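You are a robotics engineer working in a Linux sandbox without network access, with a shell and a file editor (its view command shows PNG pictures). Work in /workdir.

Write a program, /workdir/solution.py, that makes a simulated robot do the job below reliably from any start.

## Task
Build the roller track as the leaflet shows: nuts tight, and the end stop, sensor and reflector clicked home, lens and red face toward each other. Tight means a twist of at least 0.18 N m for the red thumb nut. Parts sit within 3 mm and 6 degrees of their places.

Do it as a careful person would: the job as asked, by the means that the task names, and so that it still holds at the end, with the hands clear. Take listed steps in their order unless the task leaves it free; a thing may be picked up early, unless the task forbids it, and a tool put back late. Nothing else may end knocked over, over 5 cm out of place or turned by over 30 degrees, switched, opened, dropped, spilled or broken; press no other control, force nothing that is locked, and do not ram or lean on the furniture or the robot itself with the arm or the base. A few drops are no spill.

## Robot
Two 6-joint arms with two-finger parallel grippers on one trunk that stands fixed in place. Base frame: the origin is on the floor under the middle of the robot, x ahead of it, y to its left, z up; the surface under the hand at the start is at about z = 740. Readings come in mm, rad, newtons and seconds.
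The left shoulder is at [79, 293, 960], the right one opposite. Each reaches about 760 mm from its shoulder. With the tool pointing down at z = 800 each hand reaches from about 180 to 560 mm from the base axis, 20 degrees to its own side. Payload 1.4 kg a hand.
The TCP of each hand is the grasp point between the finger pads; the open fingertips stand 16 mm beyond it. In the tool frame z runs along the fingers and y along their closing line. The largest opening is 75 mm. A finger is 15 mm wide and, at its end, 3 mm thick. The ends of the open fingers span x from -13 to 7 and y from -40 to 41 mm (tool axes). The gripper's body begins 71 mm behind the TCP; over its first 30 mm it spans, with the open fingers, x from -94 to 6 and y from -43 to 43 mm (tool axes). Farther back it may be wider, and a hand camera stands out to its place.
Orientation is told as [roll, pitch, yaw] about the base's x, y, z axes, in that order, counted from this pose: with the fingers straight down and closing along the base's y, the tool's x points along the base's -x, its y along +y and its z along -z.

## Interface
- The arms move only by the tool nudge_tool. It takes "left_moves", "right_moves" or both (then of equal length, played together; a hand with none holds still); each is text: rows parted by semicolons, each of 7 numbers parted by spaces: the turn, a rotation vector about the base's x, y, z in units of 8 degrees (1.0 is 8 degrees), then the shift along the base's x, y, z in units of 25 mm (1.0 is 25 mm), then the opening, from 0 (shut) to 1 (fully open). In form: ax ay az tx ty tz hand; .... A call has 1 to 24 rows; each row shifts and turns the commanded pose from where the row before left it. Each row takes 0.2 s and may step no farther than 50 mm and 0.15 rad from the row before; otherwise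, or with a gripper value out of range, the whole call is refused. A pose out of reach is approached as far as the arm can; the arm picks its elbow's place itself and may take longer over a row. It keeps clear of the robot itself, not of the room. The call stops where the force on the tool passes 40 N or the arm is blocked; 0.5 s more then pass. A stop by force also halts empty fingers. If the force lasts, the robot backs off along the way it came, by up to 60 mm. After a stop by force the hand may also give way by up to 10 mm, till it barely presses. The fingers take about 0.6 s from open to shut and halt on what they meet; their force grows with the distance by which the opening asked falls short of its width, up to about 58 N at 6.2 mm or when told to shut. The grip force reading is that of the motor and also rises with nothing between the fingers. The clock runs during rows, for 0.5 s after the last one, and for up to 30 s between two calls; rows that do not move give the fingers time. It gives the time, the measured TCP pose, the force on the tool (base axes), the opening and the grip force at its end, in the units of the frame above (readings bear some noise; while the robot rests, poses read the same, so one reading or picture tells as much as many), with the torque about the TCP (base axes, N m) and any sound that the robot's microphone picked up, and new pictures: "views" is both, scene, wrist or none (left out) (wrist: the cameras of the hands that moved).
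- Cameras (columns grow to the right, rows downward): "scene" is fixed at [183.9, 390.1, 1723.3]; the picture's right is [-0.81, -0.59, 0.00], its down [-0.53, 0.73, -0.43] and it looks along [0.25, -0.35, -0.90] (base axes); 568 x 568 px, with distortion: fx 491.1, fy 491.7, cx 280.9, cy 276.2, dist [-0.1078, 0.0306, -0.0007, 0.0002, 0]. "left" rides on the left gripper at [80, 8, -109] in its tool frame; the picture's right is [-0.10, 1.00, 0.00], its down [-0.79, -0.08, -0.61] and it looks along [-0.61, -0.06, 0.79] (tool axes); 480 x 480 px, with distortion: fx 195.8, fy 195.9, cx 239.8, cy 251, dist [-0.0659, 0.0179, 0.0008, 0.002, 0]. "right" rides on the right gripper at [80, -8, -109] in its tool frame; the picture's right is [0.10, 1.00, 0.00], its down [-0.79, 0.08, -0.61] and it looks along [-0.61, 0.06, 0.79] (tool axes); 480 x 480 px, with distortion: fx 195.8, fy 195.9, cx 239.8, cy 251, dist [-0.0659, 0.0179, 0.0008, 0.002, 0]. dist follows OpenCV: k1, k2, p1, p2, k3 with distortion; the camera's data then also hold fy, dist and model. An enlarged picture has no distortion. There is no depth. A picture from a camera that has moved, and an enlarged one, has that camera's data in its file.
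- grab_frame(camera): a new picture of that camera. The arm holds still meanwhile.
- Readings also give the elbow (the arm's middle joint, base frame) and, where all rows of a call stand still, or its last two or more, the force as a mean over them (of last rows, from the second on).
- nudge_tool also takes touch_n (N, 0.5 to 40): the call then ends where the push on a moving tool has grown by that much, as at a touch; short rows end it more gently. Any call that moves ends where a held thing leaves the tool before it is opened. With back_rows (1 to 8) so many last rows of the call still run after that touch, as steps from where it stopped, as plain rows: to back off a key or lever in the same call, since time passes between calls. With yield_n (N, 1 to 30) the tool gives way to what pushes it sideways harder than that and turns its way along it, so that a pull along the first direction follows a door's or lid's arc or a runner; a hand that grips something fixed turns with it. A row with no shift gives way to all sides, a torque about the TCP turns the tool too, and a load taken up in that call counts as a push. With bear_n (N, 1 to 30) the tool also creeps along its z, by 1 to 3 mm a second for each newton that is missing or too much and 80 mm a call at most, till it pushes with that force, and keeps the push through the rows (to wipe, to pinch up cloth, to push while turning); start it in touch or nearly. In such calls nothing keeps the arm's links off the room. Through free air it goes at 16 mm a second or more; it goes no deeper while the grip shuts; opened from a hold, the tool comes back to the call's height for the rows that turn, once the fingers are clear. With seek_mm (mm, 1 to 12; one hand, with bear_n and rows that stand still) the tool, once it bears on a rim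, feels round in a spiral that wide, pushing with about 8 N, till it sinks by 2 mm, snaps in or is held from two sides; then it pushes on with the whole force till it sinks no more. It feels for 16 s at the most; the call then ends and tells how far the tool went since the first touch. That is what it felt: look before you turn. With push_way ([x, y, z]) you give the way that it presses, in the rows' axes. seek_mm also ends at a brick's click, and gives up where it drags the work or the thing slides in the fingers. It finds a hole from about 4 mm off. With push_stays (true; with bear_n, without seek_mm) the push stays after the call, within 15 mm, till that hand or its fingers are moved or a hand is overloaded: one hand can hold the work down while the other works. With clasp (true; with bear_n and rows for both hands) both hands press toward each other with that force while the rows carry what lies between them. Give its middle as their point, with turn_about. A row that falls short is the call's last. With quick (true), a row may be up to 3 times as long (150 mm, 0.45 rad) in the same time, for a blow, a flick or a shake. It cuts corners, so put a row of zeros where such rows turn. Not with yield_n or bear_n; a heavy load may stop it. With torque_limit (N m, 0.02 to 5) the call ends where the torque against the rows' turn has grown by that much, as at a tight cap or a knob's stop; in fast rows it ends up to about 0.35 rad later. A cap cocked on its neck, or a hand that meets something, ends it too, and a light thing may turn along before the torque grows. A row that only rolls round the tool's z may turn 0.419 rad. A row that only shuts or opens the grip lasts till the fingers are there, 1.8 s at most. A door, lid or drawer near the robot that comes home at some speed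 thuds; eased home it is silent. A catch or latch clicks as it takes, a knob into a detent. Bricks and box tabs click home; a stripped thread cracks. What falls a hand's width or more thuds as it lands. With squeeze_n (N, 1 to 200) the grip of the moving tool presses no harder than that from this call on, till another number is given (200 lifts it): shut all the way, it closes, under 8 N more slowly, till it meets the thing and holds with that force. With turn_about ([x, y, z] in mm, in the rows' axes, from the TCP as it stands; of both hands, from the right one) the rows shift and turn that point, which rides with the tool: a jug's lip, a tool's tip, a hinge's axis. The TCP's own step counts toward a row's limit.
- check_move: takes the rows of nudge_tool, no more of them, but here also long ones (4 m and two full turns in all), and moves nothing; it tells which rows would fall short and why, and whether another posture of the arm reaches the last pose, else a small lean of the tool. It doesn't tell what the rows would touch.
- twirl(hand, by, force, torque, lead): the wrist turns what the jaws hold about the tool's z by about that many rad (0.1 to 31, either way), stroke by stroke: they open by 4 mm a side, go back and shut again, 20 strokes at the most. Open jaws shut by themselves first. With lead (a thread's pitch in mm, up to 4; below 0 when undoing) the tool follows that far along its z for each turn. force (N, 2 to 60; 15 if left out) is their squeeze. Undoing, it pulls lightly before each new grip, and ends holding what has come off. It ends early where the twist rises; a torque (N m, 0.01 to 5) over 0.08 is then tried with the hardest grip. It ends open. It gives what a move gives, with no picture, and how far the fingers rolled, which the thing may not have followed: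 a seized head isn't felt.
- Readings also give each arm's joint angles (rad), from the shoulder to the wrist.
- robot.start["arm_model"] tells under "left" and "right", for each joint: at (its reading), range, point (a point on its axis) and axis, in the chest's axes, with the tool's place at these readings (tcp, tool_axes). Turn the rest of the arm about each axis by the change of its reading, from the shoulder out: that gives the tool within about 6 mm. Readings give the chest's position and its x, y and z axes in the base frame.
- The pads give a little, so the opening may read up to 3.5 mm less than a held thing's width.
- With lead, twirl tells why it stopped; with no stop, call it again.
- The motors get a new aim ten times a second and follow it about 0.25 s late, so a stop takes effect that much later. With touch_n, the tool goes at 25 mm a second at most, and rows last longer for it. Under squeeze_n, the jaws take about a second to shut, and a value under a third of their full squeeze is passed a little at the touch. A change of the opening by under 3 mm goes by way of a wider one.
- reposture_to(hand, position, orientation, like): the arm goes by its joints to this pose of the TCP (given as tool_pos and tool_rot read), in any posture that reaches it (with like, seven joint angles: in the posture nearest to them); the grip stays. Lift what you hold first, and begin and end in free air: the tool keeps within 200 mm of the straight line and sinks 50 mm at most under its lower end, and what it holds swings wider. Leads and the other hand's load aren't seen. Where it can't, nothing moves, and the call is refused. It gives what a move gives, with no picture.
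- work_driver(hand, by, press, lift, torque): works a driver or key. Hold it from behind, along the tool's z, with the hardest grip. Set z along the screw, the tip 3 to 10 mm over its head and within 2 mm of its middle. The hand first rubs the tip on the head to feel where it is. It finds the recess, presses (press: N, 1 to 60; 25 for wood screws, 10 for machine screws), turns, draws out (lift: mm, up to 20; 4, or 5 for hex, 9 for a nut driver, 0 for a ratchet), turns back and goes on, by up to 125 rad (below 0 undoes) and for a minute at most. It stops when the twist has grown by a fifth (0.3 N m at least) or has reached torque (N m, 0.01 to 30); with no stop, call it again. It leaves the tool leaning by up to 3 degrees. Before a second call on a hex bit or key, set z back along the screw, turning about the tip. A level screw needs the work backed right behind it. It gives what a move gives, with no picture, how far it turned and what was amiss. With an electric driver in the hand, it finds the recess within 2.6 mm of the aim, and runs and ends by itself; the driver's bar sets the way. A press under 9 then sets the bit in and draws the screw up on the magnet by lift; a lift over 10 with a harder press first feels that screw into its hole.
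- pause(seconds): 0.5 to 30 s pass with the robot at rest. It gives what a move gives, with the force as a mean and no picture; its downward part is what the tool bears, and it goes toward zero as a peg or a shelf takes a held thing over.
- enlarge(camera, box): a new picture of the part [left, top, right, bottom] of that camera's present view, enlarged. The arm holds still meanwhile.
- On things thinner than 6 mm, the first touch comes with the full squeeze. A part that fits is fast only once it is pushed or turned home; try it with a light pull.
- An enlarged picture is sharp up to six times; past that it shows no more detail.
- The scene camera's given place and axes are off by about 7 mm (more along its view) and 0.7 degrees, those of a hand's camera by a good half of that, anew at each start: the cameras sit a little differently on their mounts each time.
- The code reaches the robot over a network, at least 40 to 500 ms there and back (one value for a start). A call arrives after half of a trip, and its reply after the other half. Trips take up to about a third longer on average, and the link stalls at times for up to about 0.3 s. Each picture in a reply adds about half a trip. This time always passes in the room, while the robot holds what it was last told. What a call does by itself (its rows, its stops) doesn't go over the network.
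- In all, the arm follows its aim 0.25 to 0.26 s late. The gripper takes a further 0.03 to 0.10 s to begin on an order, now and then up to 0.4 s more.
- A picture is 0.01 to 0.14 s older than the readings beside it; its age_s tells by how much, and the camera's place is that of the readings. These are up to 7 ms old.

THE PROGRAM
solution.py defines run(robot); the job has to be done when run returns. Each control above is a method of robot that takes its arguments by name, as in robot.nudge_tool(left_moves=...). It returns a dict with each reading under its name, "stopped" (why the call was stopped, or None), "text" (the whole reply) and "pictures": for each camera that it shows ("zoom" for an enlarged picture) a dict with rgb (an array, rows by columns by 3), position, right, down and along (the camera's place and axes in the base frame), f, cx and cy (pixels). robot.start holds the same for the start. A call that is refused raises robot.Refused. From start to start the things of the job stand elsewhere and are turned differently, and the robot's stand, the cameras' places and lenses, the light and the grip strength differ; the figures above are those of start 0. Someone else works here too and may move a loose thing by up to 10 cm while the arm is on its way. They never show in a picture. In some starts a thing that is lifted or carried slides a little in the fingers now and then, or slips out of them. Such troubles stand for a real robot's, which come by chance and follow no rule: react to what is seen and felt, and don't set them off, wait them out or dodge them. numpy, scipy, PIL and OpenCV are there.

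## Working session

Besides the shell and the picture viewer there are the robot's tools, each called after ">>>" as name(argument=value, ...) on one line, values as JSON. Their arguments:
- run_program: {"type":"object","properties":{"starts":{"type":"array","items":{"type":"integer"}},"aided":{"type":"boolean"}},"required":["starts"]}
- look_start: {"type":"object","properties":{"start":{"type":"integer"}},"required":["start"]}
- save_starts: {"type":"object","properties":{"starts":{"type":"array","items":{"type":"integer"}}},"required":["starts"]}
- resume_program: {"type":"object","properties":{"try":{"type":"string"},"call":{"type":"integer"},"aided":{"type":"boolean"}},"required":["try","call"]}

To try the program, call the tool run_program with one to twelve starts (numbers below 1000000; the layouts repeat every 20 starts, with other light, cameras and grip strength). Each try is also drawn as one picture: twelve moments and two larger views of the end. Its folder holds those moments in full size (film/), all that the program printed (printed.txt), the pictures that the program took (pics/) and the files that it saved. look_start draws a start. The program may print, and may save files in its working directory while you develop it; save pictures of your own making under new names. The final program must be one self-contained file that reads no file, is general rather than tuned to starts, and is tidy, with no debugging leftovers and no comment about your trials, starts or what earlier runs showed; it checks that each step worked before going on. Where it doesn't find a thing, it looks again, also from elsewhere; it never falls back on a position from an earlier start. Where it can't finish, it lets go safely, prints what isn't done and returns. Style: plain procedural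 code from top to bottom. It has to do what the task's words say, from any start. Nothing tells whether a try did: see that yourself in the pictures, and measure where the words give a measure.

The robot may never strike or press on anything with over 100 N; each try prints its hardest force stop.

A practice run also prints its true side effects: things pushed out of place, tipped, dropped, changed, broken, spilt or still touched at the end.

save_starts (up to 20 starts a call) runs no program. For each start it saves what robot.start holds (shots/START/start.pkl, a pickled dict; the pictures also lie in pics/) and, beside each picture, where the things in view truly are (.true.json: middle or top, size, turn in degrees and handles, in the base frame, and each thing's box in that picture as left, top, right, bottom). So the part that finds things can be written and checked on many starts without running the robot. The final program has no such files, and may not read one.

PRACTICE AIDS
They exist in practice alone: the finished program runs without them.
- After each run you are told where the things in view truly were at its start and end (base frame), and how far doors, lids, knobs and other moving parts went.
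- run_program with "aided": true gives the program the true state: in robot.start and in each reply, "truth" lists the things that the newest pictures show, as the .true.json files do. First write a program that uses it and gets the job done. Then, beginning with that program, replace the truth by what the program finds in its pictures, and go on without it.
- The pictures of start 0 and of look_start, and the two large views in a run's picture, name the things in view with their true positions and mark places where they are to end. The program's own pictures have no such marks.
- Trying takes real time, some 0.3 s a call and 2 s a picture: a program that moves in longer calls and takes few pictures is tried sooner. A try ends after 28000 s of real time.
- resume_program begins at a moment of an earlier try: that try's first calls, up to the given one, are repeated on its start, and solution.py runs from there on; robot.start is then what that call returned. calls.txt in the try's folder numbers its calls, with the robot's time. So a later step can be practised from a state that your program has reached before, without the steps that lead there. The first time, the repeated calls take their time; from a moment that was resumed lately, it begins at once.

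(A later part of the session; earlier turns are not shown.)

```bash
cd /workdir && cat src/f_motion.py src/g_survey.py
```

```text
# ---------------------------------------------------------------- moving

STICTION = np.array([5, 14, 10, 7, 8, 8]) * 1e-3
STIFFNESS = np.array([80, 80, 80, 15, 15, 15]) * 1e3
SCATTER = np.array([25, 40, 40, 30, 25, 30]) * 1e-4
JOINT_STEP = np.array([0.09, 0.08, 0.09, 0.12, 0.12, 0.13])
TRAVEL_HEIGHT = 125.0


class Trouble(Exception):
    """A step did not work out."""


def tool_pose(position, heading=0.0, pitch=0.0, roll=0.0):
    """Fingers down, then leaning forward by pitch, with forward turned to heading."""
    return shift(*position) @ rot_z(heading) @ rot_y(-pitch) @ rot_z(roll) @ TOOL_DOWN


def strain(hand, T):
    """How awkward a tool pose (or each of a stack) is for an arm: about 0 to 3, infinite where out of reach."""
    q = joints_for(hand, T) - arms[hand]['offsets']
    base, elbow, yaw = q[..., 0], q[..., 2], q[..., 4]
    spare = np.minimum(q - JOINT_LOW, JOINT_HIGH - q)[..., [1, 3, 4, 5]].min(-1)
    cost = 2 * ramp(elbow, 1.1, 0.45) ** 2 + ramp(elbow, 2.2, 2.8) + ramp(spare, 0.3, 0.06) + 0.3 * np.abs(yaw - np.pi / 2)
    return np.where((elbow < 0.45) | (elbow > 2.8) | (spare < 0.06) | (np.abs(base) > 1.25), np.inf, cost + ramp(base, 0.7, 1.25))


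def toward_shoulder(hand, T):
    return unit(np.array([60, 300 * SIDE[hand], T[2, 3]]) - T[:3, 3])


def raised(hand, T, height):
    """The tool pose T lifted, and drawn in or leant as far as the arm's reach demands."""
    back = toward_shoulder(hand, T)
    for step in range(30):
        for lean in (0, 0.01 * step):
            pose = nudged(T, np.r_[height * UP + 5 * step * back, lean * np.cross(UP, back)])
            if strain(hand, pose) < 2.6 + 0.05 * step:
                return pose
    raise Trouble('there is no way up from here')


def line(hand, start, goal):
    """Joint angles along a straight line of the tool."""
    d = gap(goal, start)
    count = int(np.linalg.norm(d[:3]) / 8 + np.linalg.norm(d[3:]) / 0.05) + 1
    return [joints_for(hand, nudged(start, d * k / count)) for k in range(1, count + 1)]


def paced(hand, path, speed):
    """The path from the present joints on, cut into rows that the arm can follow; speed is in mm a row."""
    corners = np.array([true_joints(hand), *path])
    fine = np.vstack([np.linspace(a, b, int(np.abs(b - a).max() / 0.03) + 1, endpoint=False)
                      for a, b in zip(corners, corners[1:])] + [corners[-1]])
    poses = [forward(hand, q) for q in fine]
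    steps = np.array([gap(b, a) for a, b in zip(poses, poses[1:])])
    slow = np.where(fine[1:, 2] < 0.9, 0.6, 1)
    cost = np.max([np.linalg.norm(steps[:, :3], axis=1) / speed, np.linalg.norm(steps[:, 3:], axis=1) / 0.11,
                   np.abs(np.diff(fine, axis=0) / JOINT_STEP).max(1) / slow], axis=0)
    clock = np.r_[0, np.cumsum(cost + 1e-9)]
    count = int(clock[-1]) + 1 + (clock[-1] > 0.5) + (clock[-1] > 3)
    shares = np.minimum(np.minimum(np.arange(1, count + 1) * 0.5, np.arange(count, 0, -1) * 0.4), 1)
    times = np.cumsum(shares) / shares.sum() * clock[-1]
    return np.stack([np.interp(times, clock, fine[:, j]) for j in range(6)], 1)


def weight_lead(hand, q):
    return arms[hand]['weight'] * jacobian(hand, q)[1][2] / STIFFNESS


def aims_for(hand, rows, push):
    """The commands that take the true joints through these rows, against stiction and backlash, and build up a push."""
    arm, aims = arms[hand], []
    moved_to, aim = true_joints(hand), arm['aim'] - arm['push']
    for k, q in enumerate(rows, 1):
        moving = np.abs(q - moved_to) > 0.0006
        arm['way'] = np.where(moving, np.sign(q - moved_to), 0 if arm['loaded'] else arm['way'])
        fresh = q - arm['offsets'] - arm['wobble'] + arm['sag'] + weight_lead(hand, q)
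        fresh += np.where(moving, arm['way'] * (arm['stick'] + arm['backlash']), arm['play'] * arm['backlash'])
        aim = np.where(moving | arm['loaded'], fresh, aim)
        moved_to, arm['loaded'] = np.where(moving, q, moved_to), False
        aims.append(aim + arm['push'] + (push - arm['push']) * k / len(rows))
    arm['push'] = push
    return aims


def rows_for(hand, aims, opening=None):
    arm, rows = arms[hand], []
    opening = arm['opening'] if opening is None else opening
    for aim in aims:
        aim = np.clip(aim, JOINT_LOW + [0, 0, 0.12, 0, 0, 0], JOINT_HIGH)
        d = gap(forward(hand, aim), forward(hand, arm['aim']))
        parts = int(max(np.linalg.norm(d[:3]) / 49, np.linalg.norm(d[3:]) / 0.148)) + 1
        rows += [np.r_[np.degrees(d[3:]) / 8 / parts, d[:3] / 25 / parts, opening / 75]] * parts
        arm['aim'] = aim
    return rows


def lose_aim(hand):
    """The robot has shifted its command by itself; the next free move tells where to."""
    arm = arms[hand]
    arm.update(aim=arm['read'] + arm['sag'] + weight_lead(hand, arm['read']), push=np.zeros(6), astray=True)


def play(rows, **options):
    """Sends rows for one hand or both.  Returns why the arm stopped, if it did."""
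    count = max(len(r) for r in rows.values())
    rows = {hand: r + [np.r_[np.zeros(6), r[-1][6]]] * (count - len(r)) for hand, r in rows.items()}
    for first in range(0, count, 24):
        texts = {hand + '_moves': ';'.join(' '.join(f'{v:.5f}' for v in row) for row in r[first:first + 24])
                 for hand, r in rows.items()}
        reply = take_readings(session['robot'].nudge_tool(**texts, **options))
        note('reply', reply)
        for hand in rows:
            arms[hand]['opening'] = 75 * rows[hand][0][6]
        if reply['stopped']:
            for hand in rows:
                lose_aim(hand)
            return reply['stopped']
    return None


def learn_lag(hand, before, goal):
    """Learns from an arrival in free air how far each joint stays behind its command."""
    arm = arms[hand]
    if arm['astray']:
        lose_aim(hand)
        arm.update(aim=arm['aim'] + arm['way'] * arm['stick'], astray=False)
        return
    short = np.clip(goal - true_joints(hand), -0.015, 0.015) * (np.abs(goal - before) > 0.0006)
    arm['sag'] = arm['sag'] + (0.25 + 0.4 * ramp(np.abs(goal - before).sum(), 0.1, 1)) * short
    arm['stick'] = np.clip(arm['stick'] + 0.15 * short * arm['way'], 0.3 * STICTION, 2.5 * STICTION)


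def follow(paths, speed=36, opening=None, pushes=None):
    """Takes hands along joint paths.  Where they touch something, pushes gives what each joint is to lead by."""
    rows, before = {}, {}
    for hand, path in paths.items():
        before[hand] = true_joints(hand)
        aims = aims_for(hand, paced(hand, path, speed), pushes[hand] if pushes else np.zeros(6))
        rows[hand] = rows_for(hand, aims + aims[-1:], opening)
        arms[hand]['loaded'] = bool(pushes)
    stopped = play(rows)
    if stopped:
        raise Trouble('the arm was stopped: ' + stopped)
    for hand, path in paths.items():
        note('arrive', hand, before[hand], path[-1], pushes)
        if not pushes:
            learn_lag(hand, before[hand], path[-1])


def push_for(hand, force, point=None):
    """What the joints have to lead by for the tool to push with this force at a point."""
    T, J = jacobian(hand, true_joints(hand))
    lever = np.zeros(3) if point is None else point - T[:3, 3]
    return J.T @ np.r_[force, np.cross(lever, force)] / STIFFNESS


def slide(hand, goal, speed=12, force=None, point=None):
    follow({hand: line(hand, where(hand), goal)}, speed, pushes=None if force is None else {hand: push_for(hand, force, point)})


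def settle(hand, goal, points, tolerance, upright=0.4, tries=4):
    """Brings points that ride on the tool to where the tool pose goal has them.  Tells whether they are there.

    A joint that breaks loose overshoots a little, so as few joints are moved as will do."""
    weights = np.r_[1, 1, upright, 25, 25, 25]
    for attempt in range(tries + 1):
        q = true_joints(hand)
        T, J = jacobian(hand, q)
        misses = np.array([weights * gap(goal @ shift(*point), T @ shift(*point)) for point in points])
        close = np.linalg.norm(misses, axis=1).max() < tolerance
        if close or attempt == tries:
            return close
        slopes, best = np.vstack([weights[:, None] * carried(J, T, T @ shift(*point)) for point in points]), np.inf
        for chosen in list(product((0, 1), repeat=6))[1:]:
            A = slopes * chosen
            step = np.linalg.solve(A.T @ A + 100 * np.eye(6), A.T @ misses.ravel())
            expected = np.sum((misses.ravel() - A @ step) ** 2) + np.sum((A * SCATTER) ** 2)
            if expected < best and np.abs(step) @ chosen > 0.0007:
                best, aim = expected, q + step
        follow({hand: [aim]}, 12)


def bear(hand, force, rows=3, **options):
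    """Lets the robot itself press straight down.  Returns its reply."""
    arm = arms[hand]
    down = np.linalg.solve(jacobian(hand, true_joints(hand))[1], np.r_[-UP, 0, 0, 0])
    way = unit(jacobian(hand, arm['read'])[1][:3] @ down)
    play({hand: rows_for(hand, [arm['aim']] * rows)}, bear_n=force, push_way=way.tolist(), **options)
    lose_aim(hand)


def relax(hands):
    follow({hand: [true_joints(hand)] for hand in hands}, pushes={hand: np.zeros(6) for hand in hands})


def set_fingers(openings):
    play({hand: rows_for(hand, [arms[hand]['aim']] * 2, opening) for hand, opening in openings.items()})


def at_travel_height(hand, T):
    points = [(0, 0, 18), (95, 0, -94), (95, 0, -124)]
    if arms[hand]['holds']:
        points = np.vstack([points, apply(relative(arms[hand]['holds'], hand), frames[arms[hand]['holds']]['model']['points'])])
    return raised(hand, T, max(0, TABLE + TRAVEL_HEIGHT - apply(T, points)[:, 2].min()))


def route(hand, goal):
    """A path to a tool pose: straight if that is close by, else up, across and down."""
    now = where(hand)
    d = gap(goal, now)
    if np.linalg.norm(d[:2]) < 25 and np.abs(joints_for(hand, goal) - true_joints(hand))[4:].max() < 0.25:
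        return line(hand, now, goal)
    top = at_travel_height(hand, goal)
    return line(hand, now, at_travel_height(hand, now)) + [joints_for(hand, top)] + line(hand, top, goal)


def rest_pose(hand):
    return tool_pose((300, 450 * SIDE[hand], 960), 20 * SIDE[hand], 10)


def stand_aside(hand):
    if np.linalg.norm(gap(rest_pose(hand), where(hand))[:3]) > 40:
        follow({hand: route(hand, rest_pose(hand))})


def other(hand):
    return HANDS[hand == 'left']


def travel(hand, goal, opening=None):
    stand_aside(other(hand))
    follow({hand: route(hand, goal)}, opening=opening)


# ---------------------------------------------------------------- finding things

MAP_X, MAP_Y, MAP_CELL = np.arange(240, 1000, 2.5), np.arange(-760, 760, 2.5), 2.5
SURVEY = ((372, 270, 1075, 0, 20, 0), (400, 190, 980, -40, 5, -25), (450, 170, 920, -5, 30, -50), (350, 180, 930, -25, 30, 25),
          (480, 290, 960, -25, 0, -70), (460, 380, 980, -10, 25, 30), (380, 440, 990, 5, 15, -15))


# For each kind: the colours and the height of its top, that top's size, and the turns to try.
KINDS = {'plate': ((GREY,), 12, (339, 215), (0, 180)),
         'holder': ((WOOD,), 6, (190, 70), (0, 180)),
         'cradle': ((WOOD, ORANGE, GREY), 20, (256, 124), (0,)),
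         'rail': ((BLUE,), 22, (280, 18), (0,)),
         'strip': ((YELLOW,), 8, (280, 17), (0,)),
         'nut': ((RED,), 10, (24, 24), (0,)),
         'sensor': ((YELLOW,), 66, (22, 22), (0, 30, 60))}
MODELS = {'plate': plate_model(), 'holder': holder_model(), 'cradle': cradle_model(), 'rail': rail_model(),
          'strip': strip_model(), 'nut': nut_model(), 'sensor': sensor_model(), 'stop': stop_model(),
          'reflector': reflector_model(), 'steel': roller_model(GREY), 'orange': roller_model(ORANGE)}
LOOSE = ('rail 1', 'rail 2', 'strip 1', 'strip 2', 'sensor', 'nut 1', 'nut 2', 'nut 3', 'nut 4')


def kind_of(name):
    return name.split()[0]


def riders(name):
    return [thing for thing in things() if frames[thing]['parent'] == name]


def unhidden(view):
    """A mask of the pixels that no arm hides."""
    if 'unhidden' not in view:
        grid = np.stack(np.meshgrid(*(np.arange(2, size, 5) for size in view['size'])), -1)
        hidden = cast_rays(rays(view, grid).reshape(-1, 3), view['bodies'])[3].reshape(grid.shape[:2]) >= 0
        view['unhidden'] = cv2.resize(1 - cv2.dilate(hidden.astype(np.uint8), np.ones((3, 3))), tuple(view['size'].tolist()))
    return view['unhidden']


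def unexplained(view, colours):
    """A mask of the pixels that show neither an arm nor a known thing of these colours."""
    mask = unhidden(view).copy()
    for thing in things():
        pixels = pixels_of(view, thing, frames[thing]['model']['points'][::3])
        if len(pixels) and frames[thing]['model']['colours'] & set(colours):
            outline = cv2.convexHull(np.round(pixels).astype(np.int32))
            cv2.fillConvexPoly(mask, outline, 0)
            cv2.polylines(mask, [outline], True, 0, 5)
    return mask.astype(np.float32)


def top_view(views, colours, height):
    """A map of how much the views agree to see these colours at a height above the table."""
    cells = np.stack([*np.meshgrid(MAP_X[::4], MAP_Y[::4], indexing='ij'), np.zeros((len(MAP_X) // 4, len(MAP_Y) // 4))], -1)
    cells += (1.5 * MAP_CELL, 1.5 * MAP_CELL, where('table')[2, 3] + height)
    total, weights = 0, 0
    for view in views:
        camera = where(view['frame'])
        seen = apply(inverse(camera), cells)
        pixels = project(view, seen)
        usable = inside(view, pixels, 2) & (seen[..., 2] > 0.4 * np.linalg.norm(seen, axis=2))
        sharpness = ((camera[2, 3] - cells[..., 2]) / (seen ** 2).sum(2) * 300) ** 2
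        weight = cv2.erode(usable.astype(np.uint8), np.ones((3, 3))) * np.minimum(sharpness, 0.6)
        weight, pixels = (cv2.resize(a.astype(np.float32), None, fx=4, fy=4) for a in (weight, pixels))
        weight = weight * lookup(unexplained(view, colours), pixels)
        total = total + weight * lookup(view['maps'][list(colours)].max(0), pixels)
        weights = weights + weight
    return total / (weights + 0.02)


def map_cells(T, length, width):
    """The cells of the map within a rectangle round the pose T."""
    x, y = MAP_X[:, None] - T[0, 3], MAP_Y[None] - T[1, 3]
    return (np.abs(x * T[0, 0] + y * T[1, 0]) < length / 2) & (np.abs(x * T[0, 1] + y * T[1, 1]) < width / 2)


def best_rectangle(image, length, width, rim):
    """The score and pose of the rectangle that is fullest inside and emptiest round its rim."""
    best = 0.0, np.eye(4)
    half = int(np.hypot(length / 2 + rim, width / 2 + rim) / MAP_CELL) + 1
    x, y = MAP_CELL * np.mgrid[-half:half + 1, -half:half + 1]
    for yaw in np.arange(0, 180, 3 if length > 5 * width else 6 if length > width else 180):
        c, s = rot_z(yaw)[:2, 0]
        outside = np.maximum(np.abs(x * c + y * s) - length / 2, np.abs(y * c - x * s) - width / 2)
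        core, ring = ramp(outside, 1.5, -1.5), (outside > 2) & (outside < rim)
        score = cv2.filter2D(image, -1, (core / core.sum() - ring / ring.sum()).astype(np.float32), borderType=cv2.BORDER_CONSTANT)
        i, j = np.unravel_index(score.argmax(), score.shape)
        if score[i, j] > best[0]:
            best = score[i, j], shift(MAP_X[i], MAP_Y[j]) @ rot_z(yaw)
    return best


def best_views(views, name, count):
    """Those views that show a thing largest."""
    points, sizes = frames[name]['model']['points'][::5], []
    for view in views:
        pixels = pixels_of(view, name, points)
        pixels = pixels[inside(view, pixels)]
        shown = lookup(unhidden(view), pixels[None]).sum() / len(points) if len(pixels) else 0
        eye = where(view['frame'])[:3, 3] - where(name)[:3, 3]
        sizes.append(shown * eye[2] / (eye @ eye))
    return [views[k] for k in np.argsort(sizes)[::-1][:count] if sizes[k] > max(sizes) / count]


def agreement(views, names):
    """How much of the things' outlines their best views confirm."""
    fits = [try_fit(view, name) for name in names for view in best_views(views, name, 3)]
    return sum(fit['share'] * fit['count'] for fit in fits) / (5 + sum(fit['count'] for fit in fits))


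def lay(name, pose):
    """Enters a thing as lying on the table, roughly at this pose."""
    put(name, 'table', pose, LYING, MODELS[kind_of(name)])
    if name == 'plate':
        doubt(name, (15, 15, 0, 0, 0, 0.06))
    if name == 'sensor':
        doubt(name, (0, 0, 3, 0, 0, 0.2))
    if name == 'holder' and 'stop' not in frames:
        put('stop', name, shift(65, 0, 6) @ rot_z(90), (0.5, 0.5, 0.3, 0.02, 0.02, 0.02), MODELS['stop'])
        put('reflector', name, shift(-70, 0, 6) @ rot_z(-90), (0.5, 0.5, 0.3, 0.02, 0.02, 0.04), MODELS['reflector'])


def find(name, views, near=None):
    """Looks for a thing on the table, anywhere or near a place, and measures it in the views."""
    colours, height, (length, width), turns = KINDS[kind_of(name)]
    if name in frames:
        frames[name]['model'] = None
    image = top_view(views, colours, height)
    if near is not None:
        image *= map_cells(near, length + 260, length + 260)
    note('map', name, image)
    for _ in range(3):
        score, pose = best_rectangle(image, length, width, 8 + width / 6)
        if score < 0.15:
            break
        scores = []
        for turn in turns:
            lay(name, pose @ rot_z(turn))
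            scores.append(agreement(views, [name] + riders(name)))
        note('candidate', name, score, pose, scores)
        if max(scores) > 0.5:
            lay(name, pose @ rot_z(turns[np.argmax(scores)]))
            for thing in [name] + riders(name):
                for view in best_views(views, thing, 14 if thing == 'plate' else 6):
                    measure(view, thing, view['frame'])
            return True
        frames[name]['model'] = None
        image *= ~map_cells(pose, length, width + 10)
    return False


def find_rollers(views):
    """Tells the rollers in the cradle by their colour."""
    orange = top_view(views, (ORANGE,), 22)
    poses = [shift(x, 0, 20.3) @ rot_z(90) for x in CRADLE_NOTCHES]
    order = np.argsort([-orange[map_cells(where('cradle') @ pose, 80, 10)].mean() for pose in poses])
    names = ['orange 1', 'orange 2'] + [f'steel {k}' for k in range(1, 6)]
    for name, notch in zip(names, order):
        put(name, 'cradle', poses[notch], (0.6, 2, 0.2, 0.003, 0.001, 0.01), MODELS[kind_of(name)])
    for name in names:
        for view in best_views(views, name, 2):
            measure(view, name, view['frame'])


def find_table(views):
    green = cv2.morphologyEx((top_view(views, (GREEN,), 0) > 0.6).astype(np.uint8), cv2.MORPH_OPEN, np.ones((7, 7)))
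    outline = max(cv2.findContours(green, cv2.RETR_EXTERNAL, cv2.CHAIN_APPROX_SIMPLE)[0], key=cv2.contourArea)
    frames['table']['model'] = table_model(cv2.boxPoints(cv2.minAreaRect(outline))[:, ::-1] * MAP_CELL + (MAP_X[0], MAP_Y[0]))


def survey(hands=HANDS, aside=0):
    """Views of the whole table."""
    views = []
    for x, y, z, heading, pitch, roll in SURVEY:
        follow({hand: route(hand, tool_pose((x - aside, (y + aside) * SIDE[hand], z), heading * SIDE[hand], pitch + aside / 3,
                                            roll * SIDE[hand])) for hand in hands})
        views += [snap(hand) for hand in hands]
    return views


def find_everything():
    for aside in (0, 30):
        views = survey(HANDS, aside)
        for view in views[:4]:
            measure_fingers(view)
        if 'plate' in things() or find('plate', views):
            find_table(views)
            for name in ('holder', 'cradle') + LOOSE:
                if name not in things() and find(name, views) and name == 'cradle':
                    find_rollers(views)
        missing = [name for name in ('plate', 'holder', 'cradle') + LOOSE if name not in things()]
        if not missing:
            return
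    raise Trouble('not found: ' + ', '.join(missing))
```

```bash
cd /workdir && cat src/h_plan.py src/i_handle.py
```

```text
# ---------------------------------------------------------------- planning grips and places

def clearance(model, points):
    """About the least distance from the points to a model; below zero inside it."""
    least = 1e3
    for solid in model['solids']:
        near = points[((points - solid['centre']) ** 2).sum(1) < (solid['reach'] + 45) ** 2]
        if len(near) and 'planes' in solid:
            least = min(least, (near @ solid['planes'][:, :3].T + solid['planes'][:, 3]).max(1).min())
        elif len(near):
            along = (near - solid['centre']) @ solid['axis']
            out = np.linalg.norm(near - solid['centre'] - along[:, None] * solid['axis'], axis=1)
            least = min(least, np.maximum(np.abs(along) - solid['half'], out - solid['radius']).min())
    return least


def room(model, T, but=()):
    """How near a model at the pose T comes to each thing round it."""
    points, gaps = apply(T, model['points'][::4]), {}
    for name in things():
        if name not in but:
            pose, shape = where(name), frames[name]['model']
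            theirs = apply(pose, shape['points'][::4])
            if np.all(theirs.min(0) < points.max(0) + 45) and np.all(theirs.max(0) > points.min(0) - 45):
                gaps[name] = min(clearance(shape, apply(inverse(pose), points)), clearance(model, apply(inverse(T), theirs)))
    return gaps


def hand_room(T, opening, but, lift=90):
    """How near the hand comes to each thing on its way down to the tool pose T."""
    model = gripper_model(opening)
    gaps = {'table': apply(T, model['points'])[:, 2].min() - where('table')[2, 3]}
    for height in np.arange(0, lift + 1, 30):
        for name, distance in room(model, shift(0, 0, height) @ T, but).items():
            gaps[name] = min(distance, gaps.get(name, 1e3))
    return gaps


def make_grip(point, turn, pitch, back, width, final=False, cost=0.0, spare=6):
    """A way to hold a thing at a point of it, which lies by back beyond the TCP."""
    pose = shift(*point) @ rot_z(turn) @ rot_y(-pitch) @ TOOL_DOWN @ shift(0, 0, -back)
    return {'taken': pose, 'held': pose, 'pitch': pitch, 'width': width, 'opening': width + 2 * spare, 'final': final,
            'cost': cost + (pitch / 50) ** 2}


def bar_grips(height, back, offset):
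    """Across a rail or strip; the final ones leave a hole in sight of the hand's camera."""
    grips = [make_grip((-offset * way, 0, height), 90 - 90 * way, pitch, back, 16, True) for way in (1, -1) for pitch in range(0, 41, 10)]
    return grips + [make_grip((x, 0, height), turn, pitch, back, 16, cost=0.5 + abs(x) / 40)
                    for x in (0, 30, -30, 60, -60) for turn in (0, 180) for pitch in (0, 15, 30, 40, 50)]


def rail_grips():
    """Rails that are too far to take across are fetched by a tooth, with the fingers in its notches."""
    return bar_grips(22, 6, 30) + [make_grip((x, 0, 32), turn, pitch, 13, 25.8, cost=1 + abs(x) / 40, spare=1.3)
                                   for x in NOTCHES[1:] - 16 for turn in (90, -90) for pitch in (*range(0, 61, 5), 63, 66)]


def strip_grips():
    """A strip that is just too far is taken with the hand leaning a little; it turns flat to the pads."""
    grips = bar_grips(8, 12, 48)
    return grips + [{**grip, 'taken': shift(0, 0, 8) @ rot_x(lean) @ shift(0, 0, -8) @ grip['held'], 'opening': 25, 'cost': grip['cost'] + abs(lean) / 4}
                    for grip in grips if grip['final'] and grip['pitch'] <= 20 for lean in (-12, -6, 6, 12)]


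def nut_grips():
    return [make_grip((0, 0, 9.5), turn, pitch, 11, 25.4, pitch == 0) for turn in range(0, 360, 15) for pitch in (0, 15, 30, 40, 47, 52)]


def roller_grips():
    return [make_grip((0, 0, 0), turn, pitch, 10, 18, True, spare=3.5) for turn in (0, 180) for pitch in (0, 10, 20, 30, 40)]


def post_grips(point, widths):
    """Round the head of a standing thing, whose widths across the four ways of closing are given."""
    return [make_grip(point, turn + skew, pitch, 6, width * (1 + abs(skew) / 90), pitch <= 30 and not skew, abs(skew) / 10, spare=7)
            for turn, width in widths.items() for pitch in (0, 10, 20, 30, 45, 55, 65, 72) for skew in (0, 15, -15, 30, -30)]


GRIPS = {'rail': rail_grips(), 'strip': strip_grips(), 'nut': nut_grips(), 'steel': roller_grips(), 'orange': roller_grips(),
         'sensor': post_grips((-1, 0, 66), {0: 19.2, 180: 19.2, 90: 23, -90: 23}),
         'reflector': post_grips((0.5, 0, 68), {0: 22.8, 180: 22.8, 90: 10.7, -90: 10.7}),
         'stop': post_grips((0, 0, 48), {0: 8, 180: 8})}


def hold_costs(hand, poses, grips, how, lift=25):
    """For each pose of a thing and each grip, how awkward it is to have the thing 'taken' or 'held' there and above."""
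    tools = np.array(poses)[:, None] @ np.array([grip[how] for grip in grips])
    return np.maximum(strain(hand, tools), strain(hand, shift(0, 0, lift) @ tools)) + [grip['cost'] / 2 for grip in grips]


def holdable(name, pose, grip, how):
    return min(hand_room(pose @ grip[how], grip['opening'], [name]).values()) > 0.5


def holds(name, poses, grips, how, lift, most):
    """Ways to hold a thing at any of these poses, as (cost, hand, grip): the best first, and at most so many of a pitch."""
    options = []
    for hand in HANDS:
        costs = hold_costs(hand, poses, grips, how, lift)
        options += [(costs[:, k].min(), hand, grip, poses[costs[:, k].argmin()]) for k, grip in enumerate(grips)]
    found = []
    for cost, hand, grip, pose in sorted(options, key=lambda option: option[0]):
        alike = sum(option[1] == hand and option[2]['pitch'] == grip['pitch'] for option in found)
        if cost < np.inf and alike < most and holdable(name, pose, grip, how):
            found.append((cost, hand, grip))
    return found


def final_grips(name):
    return [grip for grip in GRIPS[kind_of(name)] if grip['final']]


def direct_plan(name, endings, pose, limit=np.inf):
    """The hand and grip that take a thing from this pose straight to one of the endings, or None."""
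    firsts = np.array([hold_costs(hand, [pose], [grip], 'taken')[0, 0] for _, hand, grip in endings])
    for k in np.argsort(firsts + [2 * ending[0] for ending in endings]):
        if firsts[k] < limit and holdable(name, pose, endings[k][2], 'taken'):
            return endings[k][1:]
    return None


def on_the_table(model, pose, margin=20):
    points = apply(inverse(where('table')) @ pose, model['points'][::4]) * (1, 1, 0) - (0, 0, 15)
    planes = frames['table']['model']['solids'][0]['planes']
    return (points @ planes[:, :3].T + planes[:, 3])[:, np.abs(planes[:, 2]) < 0.5].max() < -margin


def spots(name):
    """Poses in which a thing might be set down."""
    level, turns = where('table')[2, 3], range(0, 360, 15)
    poses = [shift(x, y, level) @ rot_z(turn) for x in range(310, 620, 20) for y in range(-560, 561, 20) for turn in turns]
    if kind_of(name) == 'rail':
        poses += [where('plate') @ shift(-5, y, PLATE_TOP) @ rot_z(turn) for y in (0, 15, -15) for turn in (0, 180)]
    if kind_of(name) == 'nut':
        strips = [thing for thing in session['fitted'] if kind_of(thing) == 'strip']
        poses += [where(strip) @ shift(x, 0, STRIP_HEIGHT) @ rot_z(turn) for strip in strips for x in range(-80, 81, 20) for turn in turns]
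    return np.array(poses)


def free_spot(name, pose, keep_out):
    """Whether a thing can lie at this pose, well clear of others and of the spaces keep_out."""
    model = frames[name]['model']
    if any(clearance(space, apply(pose, model['points'][::4])) < 30 for space in keep_out):
        return False
    if pose[2, 3] > where('table')[2, 3] + 5:
        return min(room(model, shift(0, 0, 20) @ pose, [name]).values(), default=1e3) > 12
    return on_the_table(model, pose) and min(room(model, pose, [name]).values(), default=1e3) > 22


def best_spot(name, beginnings, endings, keep_out=()):
    """The hand, grip and spot to set a thing down with one of the beginnings, so that one of the endings can take it up."""
    poses, firsts, seconds = spots(name), [], []
    for options, costs, how in ((beginnings, firsts, 'held'), (endings, seconds, 'taken')):
        costs += [cost + hold_costs(hand, poses, [grip], how)[:, 0] for cost, hand, grip in options]
    firsts, seconds = np.array(firsts), np.array(seconds)
    totals = firsts.min(0) + seconds.min(0) + np.linalg.norm(poses[:, :3, 3] - where(name)[:3, 3], axis=1) / 400
    tested = {}
    for k in np.argsort(totals)[:np.isfinite(totals).sum()]:
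        key = (*poses[k, :3, 3], round(yaw_of(poses[k])) % 180 if kind_of(name) in ('rail', 'strip') else 0)
        if key not in tested:
            tested[key] = free_spot(name, poses[k], keep_out)
        _, hand, grip = beginnings[firsts[:, k].argmin()]
        if tested[key] and holdable(name, poses[k], grip, 'held') and holdable(name, poses[k], endings[seconds[:, k].argmin()][2], 'taken'):
            return hand, grip, poses[k]
    return None



def swept(name, goal):
    """A model, in the base frame, of the space that a thing passes through as it slides to the pose goal."""
    model, points = new_model(), frames[name]['model']['points']
    model['points'] = np.vstack([apply(T, points) for T in (where(name), goal)])
    outline = model['points'][ConvexHull(model['points'][:, :2]).vertices, :2]
    add_hull(model, [(x, y, TABLE + z) for x, y in outline for z in (-20, 100)], GREY)
    return model


def drag_plans(name):
    """Ways to draw a far thing nearer with shut fingertips, the best first, as (hand, tool pose, way).

    A strip is hooked from behind.  A nut is pressed on its top, and so is a rail, which has to go aslant lest it tips."""
    pose, plans = where(name), []
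    for hand in HANDS:
        inward = toward_shoulder(hand, pose)
        across = pose[:3, 1] * np.sign(pose[:3, 1] @ inward)
        if kind_of(name) == 'strip':
            ways, back, tip = [across], across, 6 * UP - 13 * across
        elif kind_of(name) == 'rail':
            ways, back, tip = [unit(across + 1.7 * sign * pose[:3, 0]) for sign in (1, -1)], inward, (RAIL_HEIGHT + 2) * UP - 4 * across + 12 * pose[:3, 0]
        else:
            ways, back, tip = [rot_z(turn)[:3, :3] @ inward for turn in range(-45, 46, 15)], inward, (NUT_HEIGHT + 2) * UP - 3 * inward
        for pitch, roll in product(range(20, 72, 3), both(90)):
            tool = tool_pose(pose[:3, 3] + tip, np.degrees(np.arctan2(-back[1], -back[0])), pitch, roll) @ shift(0, 0, -16)
            cost = strain(hand, tool) + (pitch / 50) ** 2
            if cost < np.inf and min(hand_room(tool, 0, [name], 30).values()) > 0.5:
                plans.append((cost, hand, tool, ways, inward))
    _, hand, tool, ways, inward = min(plans, key=lambda plan: plan[0], default=(0, None, None, [], None))
    return [(hand, tool, way) for way in sorted(ways, key=lambda way: -way @ inward)]
# ---------------------------------------------------------------- taking up and setting down

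WEIGHTS = {'rail': 1.6, 'steel': 2.0, 'orange': 0.5, 'strip': 0.6, 'nut': 0.1, 'sensor': 0.2, 'reflector': 0.2, 'stop': 0.3}


def look(hand, *names):
    """Measures things with a hand's camera.  Tells whether the last one is as expected (None if out of sight)."""
    view = snap(hand)
    return [measure(view, name) for name in names][-1]


def landmarks():
    return ['plate'] + [name for name in session['fitted'] if kind_of(name) in ('rail', 'strip')]


def face_forward(hand, name):
    """Finds which way the sensor's lens or the reflector's red face looks."""
    view = zoom(snap(hand), name, frames[name]['model']['points'])
    start, parent, scores = frames[name]['pose'], frames[name]['parent'], {}
    for turn in range(0, 360, 30) if view else ():
        put(name, parent, start @ rot_z(turn), (2, 2, 1, 0.01, 0.01, 0.15))
        fit = try_fit(view, name)
        scores[turn] = likeness(view, frames[name]['model'], fit['pose']) + 0.2 * fit['share']
    note('facing', name, {k: round(float(v), 2) for k, v in scores.items()})
    put(name, parent, start @ rot_z(max(scores, key=scores.get, default=0)), (2, 2, 1, 0.01, 0.01, 0.15))
    if not (view and measure(view, name)):
        raise Trouble(f'the {name} cannot be made out')
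    session['faced'].add(name)
    if abs(yaw_of(inverse(start) @ frames[name]['pose'])) > 12:
        raise Trouble(f'the {name} faces another way')


def find_again(hand, name):
    """Looks for a thing that is not where it was: from here, from higher up, then over the whole table."""
    last = where(name)
    session['faced'].discard(name)
    views = [snap(hand)]
    follow({hand: line(hand, where(hand), raised(hand, where(hand), 70))})
    views.append(snap(hand))
    if not (find(name, views, last) or find(name, survey([hand])) or find(name, survey())):
        raise Trouble(f'the {name} is lost')


def check_place(hand, name):
    if not look(hand, name):
        find_again(hand, name)
        raise Trouble(f'the {name} had moved')


def fingertips(T):
    return apply(T, [(x, 0, 16) for x in (-5.3, 5.7)])


def carry(hand, name):
    """From now on the hand holds this thing, or none."""
    arms[hand].update(holds=name, weight=WEIGHTS[kind_of(name)] if name else 0.0, loaded=True)


def take_up(hand, name, grip):
    """Takes a thing up and measures how it sits in the fingers."""
    def goal(height):
        return shift(0, 0, height) @ where(name) @ grip['taken']

    over = apply(where(name), frames[name]['model']['points'])[:, 2].max() + 5 - fingertips(goal(0))[:, 2].min()
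    leeway = (grip['opening'] - grip['width']) / 2
    note('take', hand, name, {k: v for k, v in grip.items() if k not in ('taken', 'held')}, where(name)[:3, 3], strain(hand, goal(0)))
    travel(hand, raised(hand, goal(0), over + 35), grip['opening'])
    check_place(hand, name)
    if name in ('sensor', 'reflector') and name not in session['faced']:
        face_forward(hand, name)
    slide(hand, goal(over))
    check_place(hand, name)
    settle(hand, goal(over), [(0, 0, 12)], max(0.9, leeway / 3))
    slide(hand, goal(0), 8)
    settle(hand, goal(0), [(0, 0, 12)], 1.5, upright=1, tries=3)
    note('miss', name, gap(inverse(goal(0)) @ where(hand), np.eye(4)))
    set_fingers({hand: 0})
    note('width', name, arms[hand]['width'])
    if not -5 < arms[hand]['width'] - grip['width'] < 4:
        set_fingers({hand: grip['opening']})
        slide(hand, raised(hand, where(hand), over + 20))
        raise Trouble(f'the fingers missed the {name}')
    tie(name, hand)
    frames[name]['pose'] = inverse(grip['held']) @ grip['taken'] @ frames[name]['pose']
    carry(hand, name)
    arms[hand]['grip'] = grip
    doubt(name, (1.5, 1.5, 1.5, 0.03, 0.03, 0.03))
    slide(hand, raised(hand, where(hand), 25), 8)
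    look_at_held(hand)


def look_at_held(hand, *others):
    """Measures other things and then the held thing, which may have slid."""
    name, view = arms[hand]['holds'], snap(hand)
    for thing in others:
        measure(view, thing)
    for slid in (0.2, 5):
        doubt(name, slid * np.array([1, 0.2, 1, 0.004, 0.03, 0.004]))
        if measure(view, name):
            note('held', name, relative(name, hand))
            return
    raise Trouble(f'the {name} cannot be seen in the fingers')


def tool_for(hand, pose, height=0):
    """The tool's pose that has the held thing so high over this pose."""
    return shift(0, 0, height) @ pose @ inverse(relative(arms[hand]['holds'], hand))


def let_go(hand, parent):
    name = arms[hand]['holds']
    carry(hand, None)
    relax([hand])
    tie(name, parent)
    set_fingers({hand: arms[hand]['grip']['opening']})
    doubt(name, (1, 1, 1, 0.01, 0.01, 0.01))
    slide(hand, raised(hand, where(hand), 45), 10)


def set_down(hand, pose):
    name = arms[hand]['holds']
    note('park', name, pose[:3, 3], yaw_of(pose))
    on_plate = pose[2, 3] > where('table')[2, 3] + 5
    place = inverse(where('plate')) @ pose
    travel(hand, raised(hand, tool_for(hand, pose), 30))
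    look_at_held(hand, *landmarks())
    if on_plate:
        line_up(hand, place, [(0, 0, 0)], 5, 1.8)
        pose = where('plate') @ place
    else:
        slide(hand, tool_for(hand, pose, 5))
    slide(hand, tool_for(hand, pose), 4, force=-2 * UP)
    note('landed', name, gap(where(name), pose))
    let_go(hand, 'table')
    lay(name, inverse(where('table')) @ pose)
    if not look(hand, name):
        find_again(hand, name)


def misses(name, place, points):
    """How far points of a thing are from where they belong, in the plate's axes."""
    return apply(relative(name, 'plate'), points) - apply(place, points)


def line_up(hand, place, points, height, tolerance):
    """Holds the thing so high over its place on the plate that the points are over theirs."""
    name = arms[hand]['holds']
    for _ in range(4):
        goal = tool_for(hand, where('plate') @ place, height)
        if np.linalg.norm(gap(goal, where(hand))[:3]) > 6:
            slide(hand, goal)
        settle(hand, goal, apply(relative(name, hand), points), tolerance, tries=3)
        look_at_held(hand, *landmarks())
        miss = misses(name, place, points) - height * UP
        note('line', name, height, miss)
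        if np.linalg.norm(miss * (1, 1, 0.3), axis=1).max() < 1.3 * tolerance:
            return


def drag(hand, name, tool, way, length):
    """Draws a thing a stroke nearer, with the shut fingertips behind it or on top of it."""
    touch = inverse(where(name)) @ tool
    note('drag', hand, name, where(name)[:3, 3], way, length, np.degrees(np.arccos(-tool[2, 2])), strain(hand, tool))

    def goal(height):
        return shift(0, 0, height) @ where(name) @ touch

    travel(hand, raised(hand, goal(0), 45), 0)
    check_place(hand, name)
    slide(hand, goal(14))
    check_place(hand, name)
    settle(hand, goal(14), [(0, 0, 16)], 1.8)
    force = -UP * {'strip': 0.5 + 2 * (tool[2, 2] > -0.75), 'nut': 2.5, 'rail': 5}[kind_of(name)]
    slide(hand, goal(0), 5, force)
    note('touch', name, gap(where(hand), goal(0)), arms[hand]['force'])
    slide(hand, shift(*length * way) @ goal(0), 7, force - 0.4 * force[2] * way)
    moved = (where(hand) - goal(0))[:3, 3] @ way
    relax([hand])
    slide(hand, raised(hand, where(hand), 40))
    lay(name, shift(*moved * way) @ frames[name]['pose'])
    doubt(name, (5, 5, 0, 0, 0, 0.05))
    if not look(hand, name):
        find_again(hand, name)
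    note('dragged', name, moved, where(name)[:3, 3], yaw_of(where(name)))
```

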